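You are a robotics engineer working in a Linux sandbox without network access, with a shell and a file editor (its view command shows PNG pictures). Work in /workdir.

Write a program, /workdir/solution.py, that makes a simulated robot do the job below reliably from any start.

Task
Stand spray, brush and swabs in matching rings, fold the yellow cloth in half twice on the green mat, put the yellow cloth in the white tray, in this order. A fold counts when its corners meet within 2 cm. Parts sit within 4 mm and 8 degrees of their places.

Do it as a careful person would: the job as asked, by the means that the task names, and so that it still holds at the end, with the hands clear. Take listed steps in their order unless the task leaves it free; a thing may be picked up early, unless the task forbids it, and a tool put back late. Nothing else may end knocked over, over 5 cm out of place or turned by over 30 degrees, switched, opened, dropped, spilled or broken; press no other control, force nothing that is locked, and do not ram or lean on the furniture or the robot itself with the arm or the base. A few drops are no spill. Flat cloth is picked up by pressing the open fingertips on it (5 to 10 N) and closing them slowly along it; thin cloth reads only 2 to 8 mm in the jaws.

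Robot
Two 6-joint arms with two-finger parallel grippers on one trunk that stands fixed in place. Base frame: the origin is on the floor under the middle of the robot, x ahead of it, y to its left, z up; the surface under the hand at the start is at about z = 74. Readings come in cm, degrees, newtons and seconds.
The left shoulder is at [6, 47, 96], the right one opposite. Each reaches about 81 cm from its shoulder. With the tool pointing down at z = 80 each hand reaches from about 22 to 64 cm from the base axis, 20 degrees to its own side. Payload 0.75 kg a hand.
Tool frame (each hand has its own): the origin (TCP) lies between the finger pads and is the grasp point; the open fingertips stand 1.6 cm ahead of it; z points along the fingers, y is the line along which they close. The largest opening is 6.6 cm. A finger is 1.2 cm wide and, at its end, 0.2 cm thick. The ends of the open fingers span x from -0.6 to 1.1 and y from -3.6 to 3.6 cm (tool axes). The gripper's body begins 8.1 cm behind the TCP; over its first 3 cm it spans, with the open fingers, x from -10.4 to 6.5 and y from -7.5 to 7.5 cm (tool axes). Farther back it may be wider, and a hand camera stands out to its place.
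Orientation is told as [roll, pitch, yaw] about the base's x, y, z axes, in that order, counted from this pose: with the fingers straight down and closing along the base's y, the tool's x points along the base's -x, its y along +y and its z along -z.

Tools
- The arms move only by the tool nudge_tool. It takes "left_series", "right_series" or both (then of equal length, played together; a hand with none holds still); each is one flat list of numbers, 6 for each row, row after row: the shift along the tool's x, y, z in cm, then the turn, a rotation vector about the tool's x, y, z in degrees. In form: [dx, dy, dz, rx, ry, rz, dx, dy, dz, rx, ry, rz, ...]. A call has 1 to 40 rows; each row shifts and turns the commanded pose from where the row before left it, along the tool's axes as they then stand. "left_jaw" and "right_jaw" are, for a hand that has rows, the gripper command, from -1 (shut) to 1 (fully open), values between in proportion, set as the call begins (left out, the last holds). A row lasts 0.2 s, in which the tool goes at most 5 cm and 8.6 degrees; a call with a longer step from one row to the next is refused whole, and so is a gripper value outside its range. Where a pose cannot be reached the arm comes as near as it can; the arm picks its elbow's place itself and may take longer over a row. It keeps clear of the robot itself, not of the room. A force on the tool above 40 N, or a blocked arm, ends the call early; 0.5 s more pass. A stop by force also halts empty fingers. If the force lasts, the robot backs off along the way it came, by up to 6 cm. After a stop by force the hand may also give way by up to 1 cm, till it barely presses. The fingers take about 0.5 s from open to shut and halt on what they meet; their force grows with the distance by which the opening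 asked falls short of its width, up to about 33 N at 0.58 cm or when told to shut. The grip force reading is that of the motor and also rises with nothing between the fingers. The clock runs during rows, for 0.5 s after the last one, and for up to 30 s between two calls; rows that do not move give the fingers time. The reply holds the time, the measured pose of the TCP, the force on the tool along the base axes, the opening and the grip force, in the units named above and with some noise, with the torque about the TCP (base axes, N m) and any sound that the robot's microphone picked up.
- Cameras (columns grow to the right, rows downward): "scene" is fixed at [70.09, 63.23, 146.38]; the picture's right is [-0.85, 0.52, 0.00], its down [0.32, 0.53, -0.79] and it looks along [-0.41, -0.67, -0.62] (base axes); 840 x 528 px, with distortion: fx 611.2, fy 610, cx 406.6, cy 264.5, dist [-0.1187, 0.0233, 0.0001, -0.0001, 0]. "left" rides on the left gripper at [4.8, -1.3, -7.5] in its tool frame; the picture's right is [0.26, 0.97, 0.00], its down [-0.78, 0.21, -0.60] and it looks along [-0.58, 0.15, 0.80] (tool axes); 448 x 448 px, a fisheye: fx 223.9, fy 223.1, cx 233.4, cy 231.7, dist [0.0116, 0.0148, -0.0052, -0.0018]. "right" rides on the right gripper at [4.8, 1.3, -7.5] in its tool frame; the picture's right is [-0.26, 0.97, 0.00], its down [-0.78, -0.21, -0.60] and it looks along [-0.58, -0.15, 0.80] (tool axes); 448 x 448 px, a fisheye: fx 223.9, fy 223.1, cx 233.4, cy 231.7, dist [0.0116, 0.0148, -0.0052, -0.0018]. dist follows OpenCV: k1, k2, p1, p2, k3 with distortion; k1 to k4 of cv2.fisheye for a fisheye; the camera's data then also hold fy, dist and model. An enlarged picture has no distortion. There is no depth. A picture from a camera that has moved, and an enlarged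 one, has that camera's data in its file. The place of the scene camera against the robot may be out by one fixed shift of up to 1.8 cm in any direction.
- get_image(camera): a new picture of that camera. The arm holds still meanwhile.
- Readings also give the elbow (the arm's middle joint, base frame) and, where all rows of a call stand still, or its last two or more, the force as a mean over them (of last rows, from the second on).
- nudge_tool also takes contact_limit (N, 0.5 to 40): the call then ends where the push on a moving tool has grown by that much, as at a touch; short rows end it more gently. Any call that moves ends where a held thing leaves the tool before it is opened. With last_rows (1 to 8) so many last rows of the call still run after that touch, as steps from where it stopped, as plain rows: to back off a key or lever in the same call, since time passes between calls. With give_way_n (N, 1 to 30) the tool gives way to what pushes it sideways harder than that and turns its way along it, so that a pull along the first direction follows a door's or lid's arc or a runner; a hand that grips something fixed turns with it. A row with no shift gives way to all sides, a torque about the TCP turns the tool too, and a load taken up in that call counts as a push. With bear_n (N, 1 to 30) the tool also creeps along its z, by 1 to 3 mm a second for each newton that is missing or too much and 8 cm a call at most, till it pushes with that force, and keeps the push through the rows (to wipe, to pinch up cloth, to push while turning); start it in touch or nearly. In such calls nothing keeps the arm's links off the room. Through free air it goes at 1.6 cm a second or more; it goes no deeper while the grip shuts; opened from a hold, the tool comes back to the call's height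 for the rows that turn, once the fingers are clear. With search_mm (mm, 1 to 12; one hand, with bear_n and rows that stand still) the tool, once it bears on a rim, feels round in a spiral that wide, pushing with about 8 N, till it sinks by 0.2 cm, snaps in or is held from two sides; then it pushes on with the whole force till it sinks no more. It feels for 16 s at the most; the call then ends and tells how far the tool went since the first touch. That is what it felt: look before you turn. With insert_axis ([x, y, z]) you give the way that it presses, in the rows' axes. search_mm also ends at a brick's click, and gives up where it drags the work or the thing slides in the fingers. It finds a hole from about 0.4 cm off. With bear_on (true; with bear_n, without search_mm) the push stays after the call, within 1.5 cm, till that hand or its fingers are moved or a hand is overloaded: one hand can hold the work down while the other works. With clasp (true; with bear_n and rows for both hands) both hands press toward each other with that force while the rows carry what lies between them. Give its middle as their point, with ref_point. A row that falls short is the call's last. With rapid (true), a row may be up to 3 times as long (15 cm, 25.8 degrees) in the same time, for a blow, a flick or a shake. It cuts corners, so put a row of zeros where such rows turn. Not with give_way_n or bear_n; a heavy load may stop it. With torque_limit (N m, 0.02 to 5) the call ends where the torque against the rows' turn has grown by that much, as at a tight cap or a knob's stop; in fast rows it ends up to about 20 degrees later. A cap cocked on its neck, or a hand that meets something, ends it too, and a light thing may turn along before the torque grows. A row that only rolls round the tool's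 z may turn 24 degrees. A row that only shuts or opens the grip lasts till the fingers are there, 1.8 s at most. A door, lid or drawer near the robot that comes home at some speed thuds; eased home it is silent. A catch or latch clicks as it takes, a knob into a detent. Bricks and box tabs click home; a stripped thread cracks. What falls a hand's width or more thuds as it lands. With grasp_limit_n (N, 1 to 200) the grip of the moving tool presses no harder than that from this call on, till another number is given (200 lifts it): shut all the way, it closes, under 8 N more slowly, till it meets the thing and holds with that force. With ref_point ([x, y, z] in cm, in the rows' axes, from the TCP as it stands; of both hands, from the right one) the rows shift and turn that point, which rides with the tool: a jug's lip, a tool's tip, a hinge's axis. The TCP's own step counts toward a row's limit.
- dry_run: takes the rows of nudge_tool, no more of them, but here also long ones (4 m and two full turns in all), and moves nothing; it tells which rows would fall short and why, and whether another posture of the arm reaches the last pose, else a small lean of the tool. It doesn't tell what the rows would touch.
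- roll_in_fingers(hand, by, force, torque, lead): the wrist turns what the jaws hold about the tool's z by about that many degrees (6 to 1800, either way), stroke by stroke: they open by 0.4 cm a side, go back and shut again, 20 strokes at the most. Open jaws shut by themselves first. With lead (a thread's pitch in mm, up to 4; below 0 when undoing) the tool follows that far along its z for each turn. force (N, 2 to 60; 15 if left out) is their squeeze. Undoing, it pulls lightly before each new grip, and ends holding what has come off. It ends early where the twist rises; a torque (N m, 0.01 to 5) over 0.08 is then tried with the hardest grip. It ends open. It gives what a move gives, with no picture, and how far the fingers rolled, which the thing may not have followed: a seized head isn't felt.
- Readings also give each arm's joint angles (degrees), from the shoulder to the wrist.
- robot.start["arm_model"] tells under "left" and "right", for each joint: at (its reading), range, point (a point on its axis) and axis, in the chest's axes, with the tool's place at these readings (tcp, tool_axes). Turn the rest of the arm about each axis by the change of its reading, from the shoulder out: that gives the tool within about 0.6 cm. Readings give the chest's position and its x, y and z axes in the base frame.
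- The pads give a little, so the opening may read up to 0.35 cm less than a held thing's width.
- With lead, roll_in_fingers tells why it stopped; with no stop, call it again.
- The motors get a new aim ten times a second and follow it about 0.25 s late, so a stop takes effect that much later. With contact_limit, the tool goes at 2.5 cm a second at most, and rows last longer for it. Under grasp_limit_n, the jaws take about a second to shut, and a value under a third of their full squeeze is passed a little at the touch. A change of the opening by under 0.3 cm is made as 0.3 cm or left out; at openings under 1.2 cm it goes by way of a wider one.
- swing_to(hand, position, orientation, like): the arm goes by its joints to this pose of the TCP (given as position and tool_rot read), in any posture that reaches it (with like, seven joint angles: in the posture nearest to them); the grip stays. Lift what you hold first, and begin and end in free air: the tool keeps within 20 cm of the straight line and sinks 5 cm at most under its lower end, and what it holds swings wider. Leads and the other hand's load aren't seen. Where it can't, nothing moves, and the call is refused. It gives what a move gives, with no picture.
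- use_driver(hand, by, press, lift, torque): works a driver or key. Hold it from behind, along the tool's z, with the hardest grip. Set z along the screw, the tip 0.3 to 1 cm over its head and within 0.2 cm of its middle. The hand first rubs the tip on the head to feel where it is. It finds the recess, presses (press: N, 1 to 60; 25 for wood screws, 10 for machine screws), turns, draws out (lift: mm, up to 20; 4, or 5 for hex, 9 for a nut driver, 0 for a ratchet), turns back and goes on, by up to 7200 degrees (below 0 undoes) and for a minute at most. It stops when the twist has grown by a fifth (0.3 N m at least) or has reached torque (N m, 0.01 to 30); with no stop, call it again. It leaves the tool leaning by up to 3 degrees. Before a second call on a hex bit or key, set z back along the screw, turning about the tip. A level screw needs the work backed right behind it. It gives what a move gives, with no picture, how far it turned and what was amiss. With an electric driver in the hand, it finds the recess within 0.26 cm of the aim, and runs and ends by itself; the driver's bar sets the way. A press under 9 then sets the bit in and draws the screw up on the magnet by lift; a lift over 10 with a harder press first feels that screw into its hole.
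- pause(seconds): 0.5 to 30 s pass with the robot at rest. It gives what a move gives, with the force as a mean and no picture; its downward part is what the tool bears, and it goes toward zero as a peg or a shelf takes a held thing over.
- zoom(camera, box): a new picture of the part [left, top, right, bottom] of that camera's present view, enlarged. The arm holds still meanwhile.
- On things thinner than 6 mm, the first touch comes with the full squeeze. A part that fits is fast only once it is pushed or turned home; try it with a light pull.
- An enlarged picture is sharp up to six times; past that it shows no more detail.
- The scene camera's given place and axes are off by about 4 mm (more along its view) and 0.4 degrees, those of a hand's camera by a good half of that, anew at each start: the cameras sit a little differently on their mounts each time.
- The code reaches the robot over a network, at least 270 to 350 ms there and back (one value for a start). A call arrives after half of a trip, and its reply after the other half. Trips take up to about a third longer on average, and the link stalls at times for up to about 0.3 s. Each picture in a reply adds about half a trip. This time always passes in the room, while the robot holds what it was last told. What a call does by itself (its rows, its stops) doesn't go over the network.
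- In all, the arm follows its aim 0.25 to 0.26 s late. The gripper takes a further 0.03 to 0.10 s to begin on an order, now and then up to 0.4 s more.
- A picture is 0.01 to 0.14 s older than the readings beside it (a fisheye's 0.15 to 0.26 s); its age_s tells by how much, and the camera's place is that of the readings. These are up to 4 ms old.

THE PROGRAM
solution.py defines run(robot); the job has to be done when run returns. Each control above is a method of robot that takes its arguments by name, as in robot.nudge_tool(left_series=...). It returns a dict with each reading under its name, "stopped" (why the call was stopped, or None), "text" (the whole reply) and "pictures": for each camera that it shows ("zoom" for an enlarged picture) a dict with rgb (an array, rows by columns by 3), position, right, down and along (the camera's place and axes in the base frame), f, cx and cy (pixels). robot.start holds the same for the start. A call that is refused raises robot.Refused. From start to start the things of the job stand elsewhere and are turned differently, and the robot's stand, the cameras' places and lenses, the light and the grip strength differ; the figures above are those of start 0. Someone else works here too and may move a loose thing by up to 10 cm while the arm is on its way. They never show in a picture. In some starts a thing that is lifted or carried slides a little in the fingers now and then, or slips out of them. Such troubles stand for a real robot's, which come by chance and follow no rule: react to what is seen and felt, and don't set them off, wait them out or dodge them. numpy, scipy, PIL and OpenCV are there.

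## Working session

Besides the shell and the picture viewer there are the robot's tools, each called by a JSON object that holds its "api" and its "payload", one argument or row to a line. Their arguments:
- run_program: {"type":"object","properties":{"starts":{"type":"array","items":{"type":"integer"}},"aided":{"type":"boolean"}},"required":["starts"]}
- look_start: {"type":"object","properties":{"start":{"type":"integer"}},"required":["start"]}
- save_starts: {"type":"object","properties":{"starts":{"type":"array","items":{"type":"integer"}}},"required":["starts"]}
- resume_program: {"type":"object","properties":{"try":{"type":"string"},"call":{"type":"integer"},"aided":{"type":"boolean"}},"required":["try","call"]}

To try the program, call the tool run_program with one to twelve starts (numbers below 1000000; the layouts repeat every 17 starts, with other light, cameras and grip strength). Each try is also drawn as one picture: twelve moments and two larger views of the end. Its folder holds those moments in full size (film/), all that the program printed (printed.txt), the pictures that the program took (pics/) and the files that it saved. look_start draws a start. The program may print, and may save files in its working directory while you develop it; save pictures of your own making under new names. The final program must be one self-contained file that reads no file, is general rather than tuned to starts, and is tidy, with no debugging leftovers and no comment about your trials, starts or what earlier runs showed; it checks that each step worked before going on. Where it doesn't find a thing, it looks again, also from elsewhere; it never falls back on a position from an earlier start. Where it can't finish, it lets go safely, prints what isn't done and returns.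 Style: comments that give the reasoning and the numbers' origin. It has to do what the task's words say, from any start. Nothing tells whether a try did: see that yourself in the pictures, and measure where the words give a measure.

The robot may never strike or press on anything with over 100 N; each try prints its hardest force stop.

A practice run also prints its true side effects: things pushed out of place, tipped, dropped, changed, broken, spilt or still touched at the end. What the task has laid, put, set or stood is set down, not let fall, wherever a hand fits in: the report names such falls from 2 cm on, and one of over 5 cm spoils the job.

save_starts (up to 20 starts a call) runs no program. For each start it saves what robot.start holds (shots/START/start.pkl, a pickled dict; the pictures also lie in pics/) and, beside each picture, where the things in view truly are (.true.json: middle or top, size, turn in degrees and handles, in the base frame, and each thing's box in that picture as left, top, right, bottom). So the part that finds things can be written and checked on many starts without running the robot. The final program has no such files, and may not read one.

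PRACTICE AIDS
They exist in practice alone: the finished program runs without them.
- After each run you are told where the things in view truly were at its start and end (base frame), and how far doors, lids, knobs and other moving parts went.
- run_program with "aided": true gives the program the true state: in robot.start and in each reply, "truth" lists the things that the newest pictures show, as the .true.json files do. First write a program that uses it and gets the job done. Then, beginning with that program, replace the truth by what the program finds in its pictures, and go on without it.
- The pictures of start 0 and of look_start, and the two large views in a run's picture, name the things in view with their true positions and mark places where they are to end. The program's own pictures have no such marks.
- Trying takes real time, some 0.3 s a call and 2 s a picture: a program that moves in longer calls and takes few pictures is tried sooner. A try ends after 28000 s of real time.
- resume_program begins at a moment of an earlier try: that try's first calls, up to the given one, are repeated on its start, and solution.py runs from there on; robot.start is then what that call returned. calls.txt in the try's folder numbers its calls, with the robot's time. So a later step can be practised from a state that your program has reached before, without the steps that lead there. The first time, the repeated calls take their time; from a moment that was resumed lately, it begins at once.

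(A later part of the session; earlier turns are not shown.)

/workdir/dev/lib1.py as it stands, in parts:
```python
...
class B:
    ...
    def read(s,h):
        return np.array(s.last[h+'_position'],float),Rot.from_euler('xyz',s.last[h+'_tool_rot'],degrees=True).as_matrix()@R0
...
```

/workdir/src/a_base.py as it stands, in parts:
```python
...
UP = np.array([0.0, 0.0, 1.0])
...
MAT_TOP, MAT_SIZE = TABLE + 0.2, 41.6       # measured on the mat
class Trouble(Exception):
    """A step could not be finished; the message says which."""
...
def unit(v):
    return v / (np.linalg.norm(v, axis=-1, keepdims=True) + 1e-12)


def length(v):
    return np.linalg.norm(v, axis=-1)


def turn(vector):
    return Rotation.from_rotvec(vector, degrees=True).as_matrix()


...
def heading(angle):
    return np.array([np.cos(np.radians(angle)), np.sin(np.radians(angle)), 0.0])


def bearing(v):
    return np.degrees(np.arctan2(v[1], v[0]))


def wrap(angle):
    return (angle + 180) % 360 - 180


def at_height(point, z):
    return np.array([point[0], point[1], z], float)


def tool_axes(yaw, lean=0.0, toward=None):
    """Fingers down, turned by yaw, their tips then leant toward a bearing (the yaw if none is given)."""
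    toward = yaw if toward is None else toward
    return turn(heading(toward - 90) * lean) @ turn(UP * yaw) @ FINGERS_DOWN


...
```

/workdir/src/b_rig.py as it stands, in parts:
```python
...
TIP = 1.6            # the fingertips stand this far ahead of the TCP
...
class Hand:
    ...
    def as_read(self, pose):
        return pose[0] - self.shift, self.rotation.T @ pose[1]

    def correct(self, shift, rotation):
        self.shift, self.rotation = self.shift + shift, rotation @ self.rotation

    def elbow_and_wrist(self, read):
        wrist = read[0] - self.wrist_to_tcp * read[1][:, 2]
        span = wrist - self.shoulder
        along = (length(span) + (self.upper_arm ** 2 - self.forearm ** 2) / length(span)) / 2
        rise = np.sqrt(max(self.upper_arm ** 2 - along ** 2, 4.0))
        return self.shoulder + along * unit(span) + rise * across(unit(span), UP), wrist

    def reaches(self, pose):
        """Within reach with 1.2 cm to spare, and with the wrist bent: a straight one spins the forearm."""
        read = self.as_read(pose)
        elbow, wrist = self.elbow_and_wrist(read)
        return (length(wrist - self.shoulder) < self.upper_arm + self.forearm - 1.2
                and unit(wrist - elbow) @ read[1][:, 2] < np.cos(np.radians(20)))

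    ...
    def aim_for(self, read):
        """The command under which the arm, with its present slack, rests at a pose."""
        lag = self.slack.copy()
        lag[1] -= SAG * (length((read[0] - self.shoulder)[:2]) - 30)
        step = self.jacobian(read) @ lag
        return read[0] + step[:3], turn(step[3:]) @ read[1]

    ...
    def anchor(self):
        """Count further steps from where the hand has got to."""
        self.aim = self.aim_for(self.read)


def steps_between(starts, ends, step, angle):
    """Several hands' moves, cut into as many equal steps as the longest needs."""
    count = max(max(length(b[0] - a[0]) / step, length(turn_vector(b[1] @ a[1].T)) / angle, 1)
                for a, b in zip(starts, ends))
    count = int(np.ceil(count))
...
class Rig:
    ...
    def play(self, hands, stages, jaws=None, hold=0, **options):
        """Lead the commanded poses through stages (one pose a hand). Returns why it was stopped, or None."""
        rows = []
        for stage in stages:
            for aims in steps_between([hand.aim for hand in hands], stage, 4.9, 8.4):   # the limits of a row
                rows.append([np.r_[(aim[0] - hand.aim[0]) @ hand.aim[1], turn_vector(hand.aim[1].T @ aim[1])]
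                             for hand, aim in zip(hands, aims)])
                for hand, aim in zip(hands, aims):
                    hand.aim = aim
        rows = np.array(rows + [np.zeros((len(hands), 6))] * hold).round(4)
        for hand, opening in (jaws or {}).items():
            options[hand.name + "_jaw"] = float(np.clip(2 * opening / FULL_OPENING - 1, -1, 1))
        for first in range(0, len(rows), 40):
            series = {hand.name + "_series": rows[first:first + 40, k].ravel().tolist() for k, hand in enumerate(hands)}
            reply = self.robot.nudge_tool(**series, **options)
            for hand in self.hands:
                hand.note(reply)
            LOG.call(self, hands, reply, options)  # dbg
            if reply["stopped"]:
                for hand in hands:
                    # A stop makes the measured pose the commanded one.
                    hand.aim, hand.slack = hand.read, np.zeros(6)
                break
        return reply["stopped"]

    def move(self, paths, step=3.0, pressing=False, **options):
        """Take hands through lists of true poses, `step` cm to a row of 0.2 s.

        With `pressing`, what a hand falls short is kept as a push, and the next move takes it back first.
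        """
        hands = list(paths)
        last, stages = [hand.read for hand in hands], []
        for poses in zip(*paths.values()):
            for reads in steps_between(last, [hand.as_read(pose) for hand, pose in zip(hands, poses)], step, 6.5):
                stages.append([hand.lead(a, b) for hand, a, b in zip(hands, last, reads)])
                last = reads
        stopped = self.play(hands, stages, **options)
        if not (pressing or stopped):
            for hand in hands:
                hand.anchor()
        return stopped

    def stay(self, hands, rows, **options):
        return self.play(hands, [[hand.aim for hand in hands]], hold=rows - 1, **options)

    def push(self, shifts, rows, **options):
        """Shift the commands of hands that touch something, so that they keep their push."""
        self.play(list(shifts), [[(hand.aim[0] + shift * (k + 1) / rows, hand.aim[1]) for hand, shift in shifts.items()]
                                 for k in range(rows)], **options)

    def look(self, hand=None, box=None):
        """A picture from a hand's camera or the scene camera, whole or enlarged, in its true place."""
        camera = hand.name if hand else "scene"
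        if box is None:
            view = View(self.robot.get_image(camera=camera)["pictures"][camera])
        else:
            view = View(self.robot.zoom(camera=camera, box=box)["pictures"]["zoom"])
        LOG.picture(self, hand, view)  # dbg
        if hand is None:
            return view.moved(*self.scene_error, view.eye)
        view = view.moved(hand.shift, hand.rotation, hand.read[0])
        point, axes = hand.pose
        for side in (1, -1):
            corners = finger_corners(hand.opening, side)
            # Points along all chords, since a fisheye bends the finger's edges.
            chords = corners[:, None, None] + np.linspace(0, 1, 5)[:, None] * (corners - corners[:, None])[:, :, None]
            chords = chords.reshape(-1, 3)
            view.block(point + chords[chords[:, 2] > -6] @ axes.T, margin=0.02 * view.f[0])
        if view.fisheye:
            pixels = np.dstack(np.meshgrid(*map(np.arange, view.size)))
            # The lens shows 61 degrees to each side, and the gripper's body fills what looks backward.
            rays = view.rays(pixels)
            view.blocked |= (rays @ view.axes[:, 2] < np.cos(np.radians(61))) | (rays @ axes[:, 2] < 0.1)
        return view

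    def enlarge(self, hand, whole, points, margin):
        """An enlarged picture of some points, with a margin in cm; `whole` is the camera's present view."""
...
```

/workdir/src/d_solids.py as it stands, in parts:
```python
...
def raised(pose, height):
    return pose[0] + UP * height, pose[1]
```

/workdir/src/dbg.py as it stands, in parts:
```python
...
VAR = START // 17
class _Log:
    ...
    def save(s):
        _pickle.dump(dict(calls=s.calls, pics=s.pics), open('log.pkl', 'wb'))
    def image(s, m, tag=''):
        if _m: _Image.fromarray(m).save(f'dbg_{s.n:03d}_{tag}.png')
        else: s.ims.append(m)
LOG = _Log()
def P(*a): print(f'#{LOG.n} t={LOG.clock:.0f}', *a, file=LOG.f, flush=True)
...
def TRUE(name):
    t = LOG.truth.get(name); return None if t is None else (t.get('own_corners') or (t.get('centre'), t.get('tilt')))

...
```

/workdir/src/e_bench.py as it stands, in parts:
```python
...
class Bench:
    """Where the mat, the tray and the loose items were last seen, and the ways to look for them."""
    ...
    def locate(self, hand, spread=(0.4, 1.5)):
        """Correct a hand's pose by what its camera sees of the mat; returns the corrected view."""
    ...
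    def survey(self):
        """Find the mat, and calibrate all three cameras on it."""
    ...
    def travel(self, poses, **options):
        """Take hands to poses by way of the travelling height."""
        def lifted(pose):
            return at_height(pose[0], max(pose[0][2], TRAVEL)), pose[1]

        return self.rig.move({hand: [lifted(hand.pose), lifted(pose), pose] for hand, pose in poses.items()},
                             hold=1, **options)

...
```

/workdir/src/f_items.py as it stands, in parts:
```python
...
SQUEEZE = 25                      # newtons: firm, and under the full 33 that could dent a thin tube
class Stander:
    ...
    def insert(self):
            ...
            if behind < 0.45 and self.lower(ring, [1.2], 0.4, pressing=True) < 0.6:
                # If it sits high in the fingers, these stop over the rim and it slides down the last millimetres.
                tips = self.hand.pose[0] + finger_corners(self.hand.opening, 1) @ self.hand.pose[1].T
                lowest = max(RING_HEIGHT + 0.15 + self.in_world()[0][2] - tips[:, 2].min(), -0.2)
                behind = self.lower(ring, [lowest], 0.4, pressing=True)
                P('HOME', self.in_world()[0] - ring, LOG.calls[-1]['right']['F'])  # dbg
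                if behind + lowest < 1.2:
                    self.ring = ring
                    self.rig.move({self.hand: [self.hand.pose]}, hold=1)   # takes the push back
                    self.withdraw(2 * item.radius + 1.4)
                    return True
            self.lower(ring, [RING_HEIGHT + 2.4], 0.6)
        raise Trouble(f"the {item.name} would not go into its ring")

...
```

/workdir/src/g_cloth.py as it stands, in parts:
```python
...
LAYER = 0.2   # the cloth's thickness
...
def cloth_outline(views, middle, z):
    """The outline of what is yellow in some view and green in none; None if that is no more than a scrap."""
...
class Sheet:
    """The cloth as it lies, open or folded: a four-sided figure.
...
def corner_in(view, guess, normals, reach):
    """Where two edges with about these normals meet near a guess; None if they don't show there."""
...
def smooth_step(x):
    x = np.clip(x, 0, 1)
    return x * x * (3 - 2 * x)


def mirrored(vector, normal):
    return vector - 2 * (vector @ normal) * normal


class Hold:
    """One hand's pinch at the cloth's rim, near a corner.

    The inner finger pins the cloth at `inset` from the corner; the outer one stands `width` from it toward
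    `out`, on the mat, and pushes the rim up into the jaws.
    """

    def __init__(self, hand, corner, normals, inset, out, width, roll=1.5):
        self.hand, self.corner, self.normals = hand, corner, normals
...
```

View /tmp/a.png

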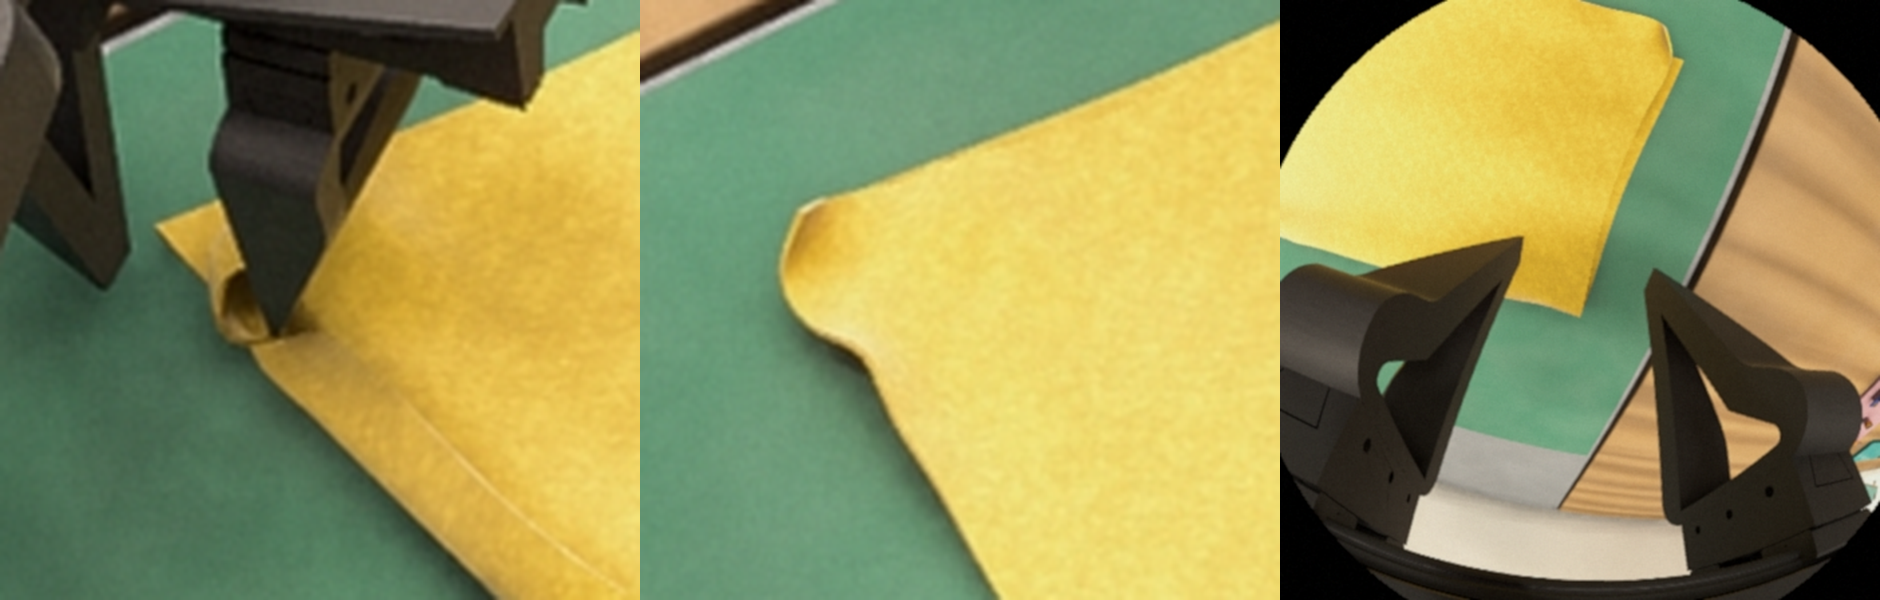

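```bash
cd /workdir/src && python3 - <<'E'
s=open('b_rig.py').read()
s=s.replace('''        """Count further steps from where the hand has got to."""
        self.aim = self.aim_for(self.read)
''','''        """Count further steps from where the hand has got to."""
        self.goal, self.aim = self.read, self.aim_for(self.read)

    @property
    def stiffness(self):
        """Newtons for each cm that the goal lies under the table: 9.5 at a reach of 52 cm, 3.5 at 70 (measured)."""
        return min(9.5 * (52 / length((self.read[0] - self.shoulder)[:2])) ** 3.3, 16)
''')
s=s.replace('''                    hand.aim, hand.slack = hand.read, np.zeros(6)
''','''                    hand.goal, hand.aim, hand.slack = hand.read, hand.read, np.zeros(6)
''')
s=s.replace('''        With `pressing`, what a hand falls short is kept as a push, and the next move takes it back first.
        """
        hands = list(paths)
        last, stages = [hand.read for hand in hands], []
''','''        With `pressing`, what a hand falls short is kept as a push, and the next move goes on from the goal.
        """
        hands = list(paths)
        last, stages = [hand.goal for hand in hands], []
''')
s=s.replace('''        stopped = self.play(hands, stages, **options)
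        if not''','''        for hand, goal in zip(hands, last):
            hand.goal = goal
        stopped = self.play(hands, stages, **options)
        if not''')
i=s.index('    def push(self'); j=s.index('    def look(self')
s=s[:i]+s[j:]
open('b_rig.py','w').write(s)
s=open('f_items.py').read()
s=s.replace('''                    self.rig.move({self.hand: [self.hand.pose]}, hold=1)   # takes the push back
''','''                    self.rig.ease([self.hand])
''')
open('f_items.py','w').write(s)
s=open('b_rig.py').read()
s=s.replace('''    def look(self''','''    def ease(self, hands):
        """Take a push back without moving."""
        for hand in hands:
            hand.goal = hand.read
        self.move({hand: [hand.pose] for hand in hands}, hold=1)

    def look(self''')
open('b_rig.py','w').write(s)
s=open('g_cloth.py').read()
i=s.index('class Hold:')
s=s[:i]+'''class Touch:
    """A hand's stance on the cloth: one fingertip on `spot`, the other toward `out` from it.

    A positive roll lowers the outer fingertip.
    """

    def __init__(self, hand, spot, out, roll=0.0):
        self.hand, self.spot, self.out = hand, spot, out
        radial = bearing(spot - hand.shoulder)
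        self.yaw = min((bearing(out) + 90, bearing(out) - 90), key=lambda yaw: abs(wrap(yaw - radial)))
        # Both tips must touch, so the tool may lean only in the plane of its pads: as little as reach allows.
        for self.lean in range(0, 47, 2):
            self.axes = turn(np.cross(UP, out) * roll) @ tool_axes(self.yaw, self.lean)
            self.tip = np.array([min(0.06 * self.lean, 0.6), 0, TIP])   # leaning, a tip stands on its corner
            self.reachable = all(hand.reaches(self.over(height, 4)) for height in (-1.5, 5))
            if self.reachable:
                break

    def pose(self, point, axes):
        return point - axes @ self.tip, axes

    def over(self, height, opening=0.0):
        return self.pose(self.spot + self.out * opening / 2 + UP * height, self.axes)

    def pressed(self, force, opening=0.0):
        return self.over(-force / self.hand.stiffness, opening)

    @property
    def point(self):
        """The middle between the fingertips."""
        return self.hand.pose[0] + self.hand.pose[1] @ self.tip


class Folder:
    def __init__(self, bench):
        self.bench, self.rig = bench, bench.rig

    def see(self, layers):
        """The cloth from both hands, shut and well above it, and from the scene camera."""
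        bench, rig = self.bench, self.rig
        bench.travel({hand: (bench.mat.middle + [-11, 13 * hand.side, 20], tool_axes(0)) for hand in rig.hands},
                     jaws={hand: 0 for hand in rig.hands}, step=4.0)
        views = [bench.locate(hand) for hand in rig.hands] + [rig.look()]
        outline = cloth_outline(views, bench.mat.middle, MAT_TOP + layers * LAYER)
        if outline is None:
            raise Trouble("the yellow cloth was not found")
        sheet = Sheet(outline)
        P('sheet', sheet.corners[:, :2].round(1).tolist(), np.round(sheet.size, 1), TRUE('yellow cloth'))  # dbg
        return sheet

    def hover(self, touches, height, opening=0.0):
        """Bring hands over their spots, and let their cameras tell where they truly are."""
        self.bench.travel({touch.hand: touch.over(height, opening) for touch in touches},
                          jaws={touch.hand: opening for touch in touches})
        return [self.bench.locate(touch.hand) for touch in touches]

    def press(self, touches, force, opening=0.0):
        """Set the fingertips down. Where they stop tells the hand's height better than its camera did."""
        self.rig.move({touch.hand: [touch.over(1.5, opening)] for touch in touches}, step=1.5, pressing=True)
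        for _ in range(3):
            self.rig.move({touch.hand: [touch.pressed(force, opening)] for touch in touches},
                          step=0.5, hold=1, pressing=True)
            errors = [touch.spot[2] - 0.1 - touch.point[2] for touch in touches]   # the cloth gives by 1 mm
            for touch, error in zip(touches, errors):
                P('  touch', touch.hand.name, touch.point - touch.spot - touch.out * opening / 2, LOG.calls[-1][touch.hand.name]['F'])  # dbg
                touch.hand.correct(UP * error, np.eye(3))
            if max(errors) < 0.15:
                break

    def lift(self, touches, height, **options):
        self.rig.move({touch.hand: [touch.hand.pose, raised(touch.hand.pose, height)] for touch in touches},
                      step=1.0, **options)

    def drag(self, touches, shifts, force=5):
        self.hover(touches, 6)
        self.press(touches, force)
        for touch, shift in zip(touches, shifts):
            touch.spot = touch.spot + shift
        self.rig.move({touch.hand: [touch.pressed(force)] for touch in touches}, step=0.8, hold=1, pressing=True)
        for t in touches: P('  dragged', t.hand.name, t.point - t.spot, LOG.calls[-1][t.hand.name]['F'])  # dbg
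        self.lift(touches, 3)

    def pinch(self, touches, width, force=8):
        """Shut the jaws a centimetre at a time while the hand follows, so that the inner finger stays put."""
        hands = [touch.hand for touch in touches]
        self.press(touches, force, width)
        for opening in np.r_[np.arange(width - 1, 1.2, -1), 0]:
            self.rig.move({touch.hand: [touch.pressed(force, opening - 0.6)] for touch in touches}, step=0.4, pressing=True,
                          jaws={hand: opening for hand in hands}, grasp_limit_n=SQUEEZE)
            for t in touches: P('  shut', t.hand.name, t.hand.opening, t.point - t.spot - t.out * t.hand.opening / 2, LOG.calls[-1][t.hand.name]['F'])  # dbg
        self.rig.stay(hands, 2, jaws={hand: 0 for hand in hands})
        self.lift(touches, 1.0)
        P('PINCHED', [(t.hand.name, t.lean, t.hand.opening, t.point - t.spot) for t in touches])  # dbg
        return all(hand.opening > 0.05 for hand in hands)


'''
open('g_cloth.py','w').write(s)
E
cat > x_fold.py <<'E'
def CLOTH(rig, tag, hands=(), pts=None, m=4):
    for h in hands:
        v = rig.look(h); z = rig.enlarge(h, v, [h.pose[0] + h.pose[1][:, 2] * 1.3] if pts is None else [pts[h]], m); LOG.image(z.rgb, tag.strip() + '_' + h.name)
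    if not hands: rig.look()
    c = np.array(TRUE('yellow cloth')); t = LOG.truth['yellow cloth']
    P(tag, c.tolist(), 'top', t['top_z'], 'dL', (c[3] - c[0]).round(1), 'dR', (c[2] - c[1]).round(1), 'dB', (c[0] - c[1]).round(1), 'max %.1f' % max(length(a - b) for a in c for b in c))
    return c

def arc_path(touch, end, across_fold, V):
    start = touch.point
    twist = -2 * wrap(bearing(touch.out) - bearing(across_fold))
    outward = mirrored(touch.out, across_fold)
    lean0, lean1 = heading(touch.yaw) * touch.lean, -outward * V['te']
    poses = []
    for s in np.linspace(0, 1, 25)[1:]:
        f = (1 - np.cos(np.pi * s)) / 2
        point = start + f * (end - start) + UP * V['H'] * (4 * f * (1 - f)) ** V['p']
        lean = lean0 + f * (lean1 - lean0); radial = unit(at_height(point - touch.hand.shoulder, 0))
        for extra in range(0, 60, 1):
            l = lean + radial * extra
            pose = touch.pose(point, tool_axes(touch.yaw + twist * smooth_step((s - 0.1) / 0.7), length(l), bearing(l)))
            if length(touch.hand.elbow_and_wrist(touch.hand.as_read(pose))[1] - touch.hand.shoulder) < 59.2: break
        poses.append(pose)
    return poses

def iron(F, spots, V):
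    """spots: {hand: (start point, outward)}"""
    rig, hands, mode, L = F.rig, list(spots), V['iron'], V['d'] + 3
    def touch(h, roll):
        t = Touch(h, *spots[h], roll)
        if abs(wrap(t.yaw - bearing(-h.pose[1][:, 0]))) > 90 and t.lean == 0:
            t.yaw += 180; t.axes = turn(np.cross(UP, t.out) * roll) @ tool_axes(t.yaw)
        return t
    ts = [touch(h, {'pin': -3.5, 'skim': 0, 'ski': 30, 'rub': 30}[mode]) for h in hands]
    rig.move({t.hand: [t.over(3)] for t in ts}, step=1.5, jaws={h: 0 for h in hands})
    F.press(ts, 4)
    if mode == 'pin':
        for w in np.arange(1.3, L + 0.1, 0.8):
            rig.move({t.hand: [t.pressed(4, w)] for t in ts}, step=0.5, pressing=True, jaws={h: w for h in hands})
        for t in ts: P('  pinned', t.hand.name, t.hand.opening, t.point - t.spot - t.out * t.hand.opening / 2, LOG.calls[-1][t.hand.name]['F'])
    else:
        h = 0.0 if mode == 'rub' else 0.3
        F.lift(ts, 1.5); rig.move({t.hand: [t.over(h)] for t in ts}, step=0.5, pressing=True)
        for part in (0.5, 1):
            rig.move({t.hand: [t.over(h, 2 * L * part)] for t in ts}, step=0.6, pressing=True)
            P('  skim', *[t.point - t.spot - t.out * L * part for t in ts])
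    F.lift(ts, 3)

def run(robot):
    robot = LOG.wrap(robot)
    try:
        V = dict(phi=48, d=(3.0, 2.2, 3.0)[VAR // 4 % 3], H=11.5, p=0.7, te=(0, 0, 30)[VAR // 4 % 3], iron=('pin', 'skim', 'ski', 'rub')[VAR % 4]); P(V)
        bench = Bench(robot); bench.survey(); rig = bench.rig; mat = bench.mat
        F = Folder(bench); sheet = F.see(1); hands = rig.hands
        away, left = heading(mat.yaw), heading(mat.yaw + 90)
        middle = mat.middle - away * 3.3 + left * np.clip(-mat.middle[1], -3.8, 3.8) + UP * LAYER
        ts, shifts = [], []
        for hand, k in zip(hands, (0, 1)):
            spot = sheet.corners[k] + 3 * (sheet.away - hand.side * sheet.left)
            ts.append(Touch(hand, spot, left * hand.side)); shifts.append(at_height(middle + (sheet.size[0] + sheet.size[1] - 13) / 4 * (-away + hand.side * left) - spot, 0))
        P('drag', shifts); F.drag(ts, shifts)
        sheet = F.see(1); c0 = np.array(TRUE('yellow cloth')); P('off', sheet.middle - middle)
        outs = [heading(bearing(sheet.away) + hand.side * V['phi']) for hand in hands]; d = V['d']
        corners = [sheet.corners[3], sheet.corners[2]]
        ts = [Touch(h, c - o * d, o, 1.5) for h, c, o in zip(hands, corners, outs)]
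        for k, (t, view) in enumerate(zip(ts, F.hover(ts, 5, d + 1))):
            c = corner_in(view, corners[k], sheet.normals[3 - k], 1.5); P('  corner', None if c is None else c - corners[k])
            if c is not None: t.spot = c - t.out * d
        if not F.pinch(ts, d + 1): CLOTH(rig, '  missed', hands); return
        c1 = CLOTH(rig, '  up', hands); P('shift', (c1 - c0)[:2].round(1).tolist())
        outward = [mirrored(o, sheet.away) for o in outs]
        ends = [at_height(sheet.corners[k] + (c1 - c0)[k] - outward[k] * d, MAT_TOP + 2 * LAYER + 0.2) for k in (0, 1)]
        paths = [arc_path(t, e, sheet.away, V) for t, e in zip(ts, ends)]
        rig.move({t.hand: p[:12] for t, p in zip(ts, paths)}, step=2.0)
        rig.look(); [rig.look(h) for h in hands]
        rig.move({t.hand: p[12:20] for t, p in zip(ts, paths)}, step=2.0, hold=1)
        for h in hands: bench.locate(h)
        rig.move({t.hand: p[20:] for t, p in zip(ts, paths)}, step=0.8, hold=1)
        P('  at', *[t.point - e for t, e in zip(ts, ends)])
        CLOTH(rig, '  end', hands)
        rig.move({t.hand: [(t.hand.pose[0] + (o + UP * np.tan(np.radians(V['te']))) * 0.7 + UP * 0.3, t.hand.pose[1])] for t, o in zip(ts, outward)}, step=0.5, hold=1, jaws={h: 2.4 for h in hands})
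        F.lift(ts, 3)
        CLOTH(rig, '  open', hands, dict(zip(hands, ends)))
        iron(F, {h: (at_height(e - o * 1.8, MAT_TOP + 2 * LAYER), o) for h, e, o in zip(hands, ends, outward)}, V)
        sheet2 = F.see(2)
        c2 = CLOTH(rig, 'FOLD1', hands, dict(zip(hands, sheet.corners[:2])), 5); P('shift', (c2 - c1)[:2].round(1).tolist())
        # does the top layer slide on the lower one?
        ts = [Touch(h, at_height(sheet2.corners[k] + 3 * (away - h.side * left), MAT_TOP + 2 * LAYER), left * h.side) for k, h in enumerate(hands)]
        F.drag(ts, [away * (-1.5 if VAR % 2 else 1.5)] * 2, force=(2, 5)[VAR // 2 % 2])
        c3 = CLOTH(rig, 'SLID'); P('moved', (c3 - c2).round(1).tolist())
    except Exception as e:
        import traceback; P('TROUBLE', traceback.format_exc()[-900:])
    finally:
        LOG.save()
E
./mk.sh b_rig.py c_mat.py d_solids.py e_bench.py f_items.py g_cloth.py x_fold.py; python3 -c "print([17*v+l for v,l in enumerate([0,7,4,8,13,2,10,15,3,9,5,12])])"
```

```text
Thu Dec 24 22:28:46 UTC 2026
[0, 24, 38, 59, 81, 87, 112, 134, 139, 162, 175, 199]
```

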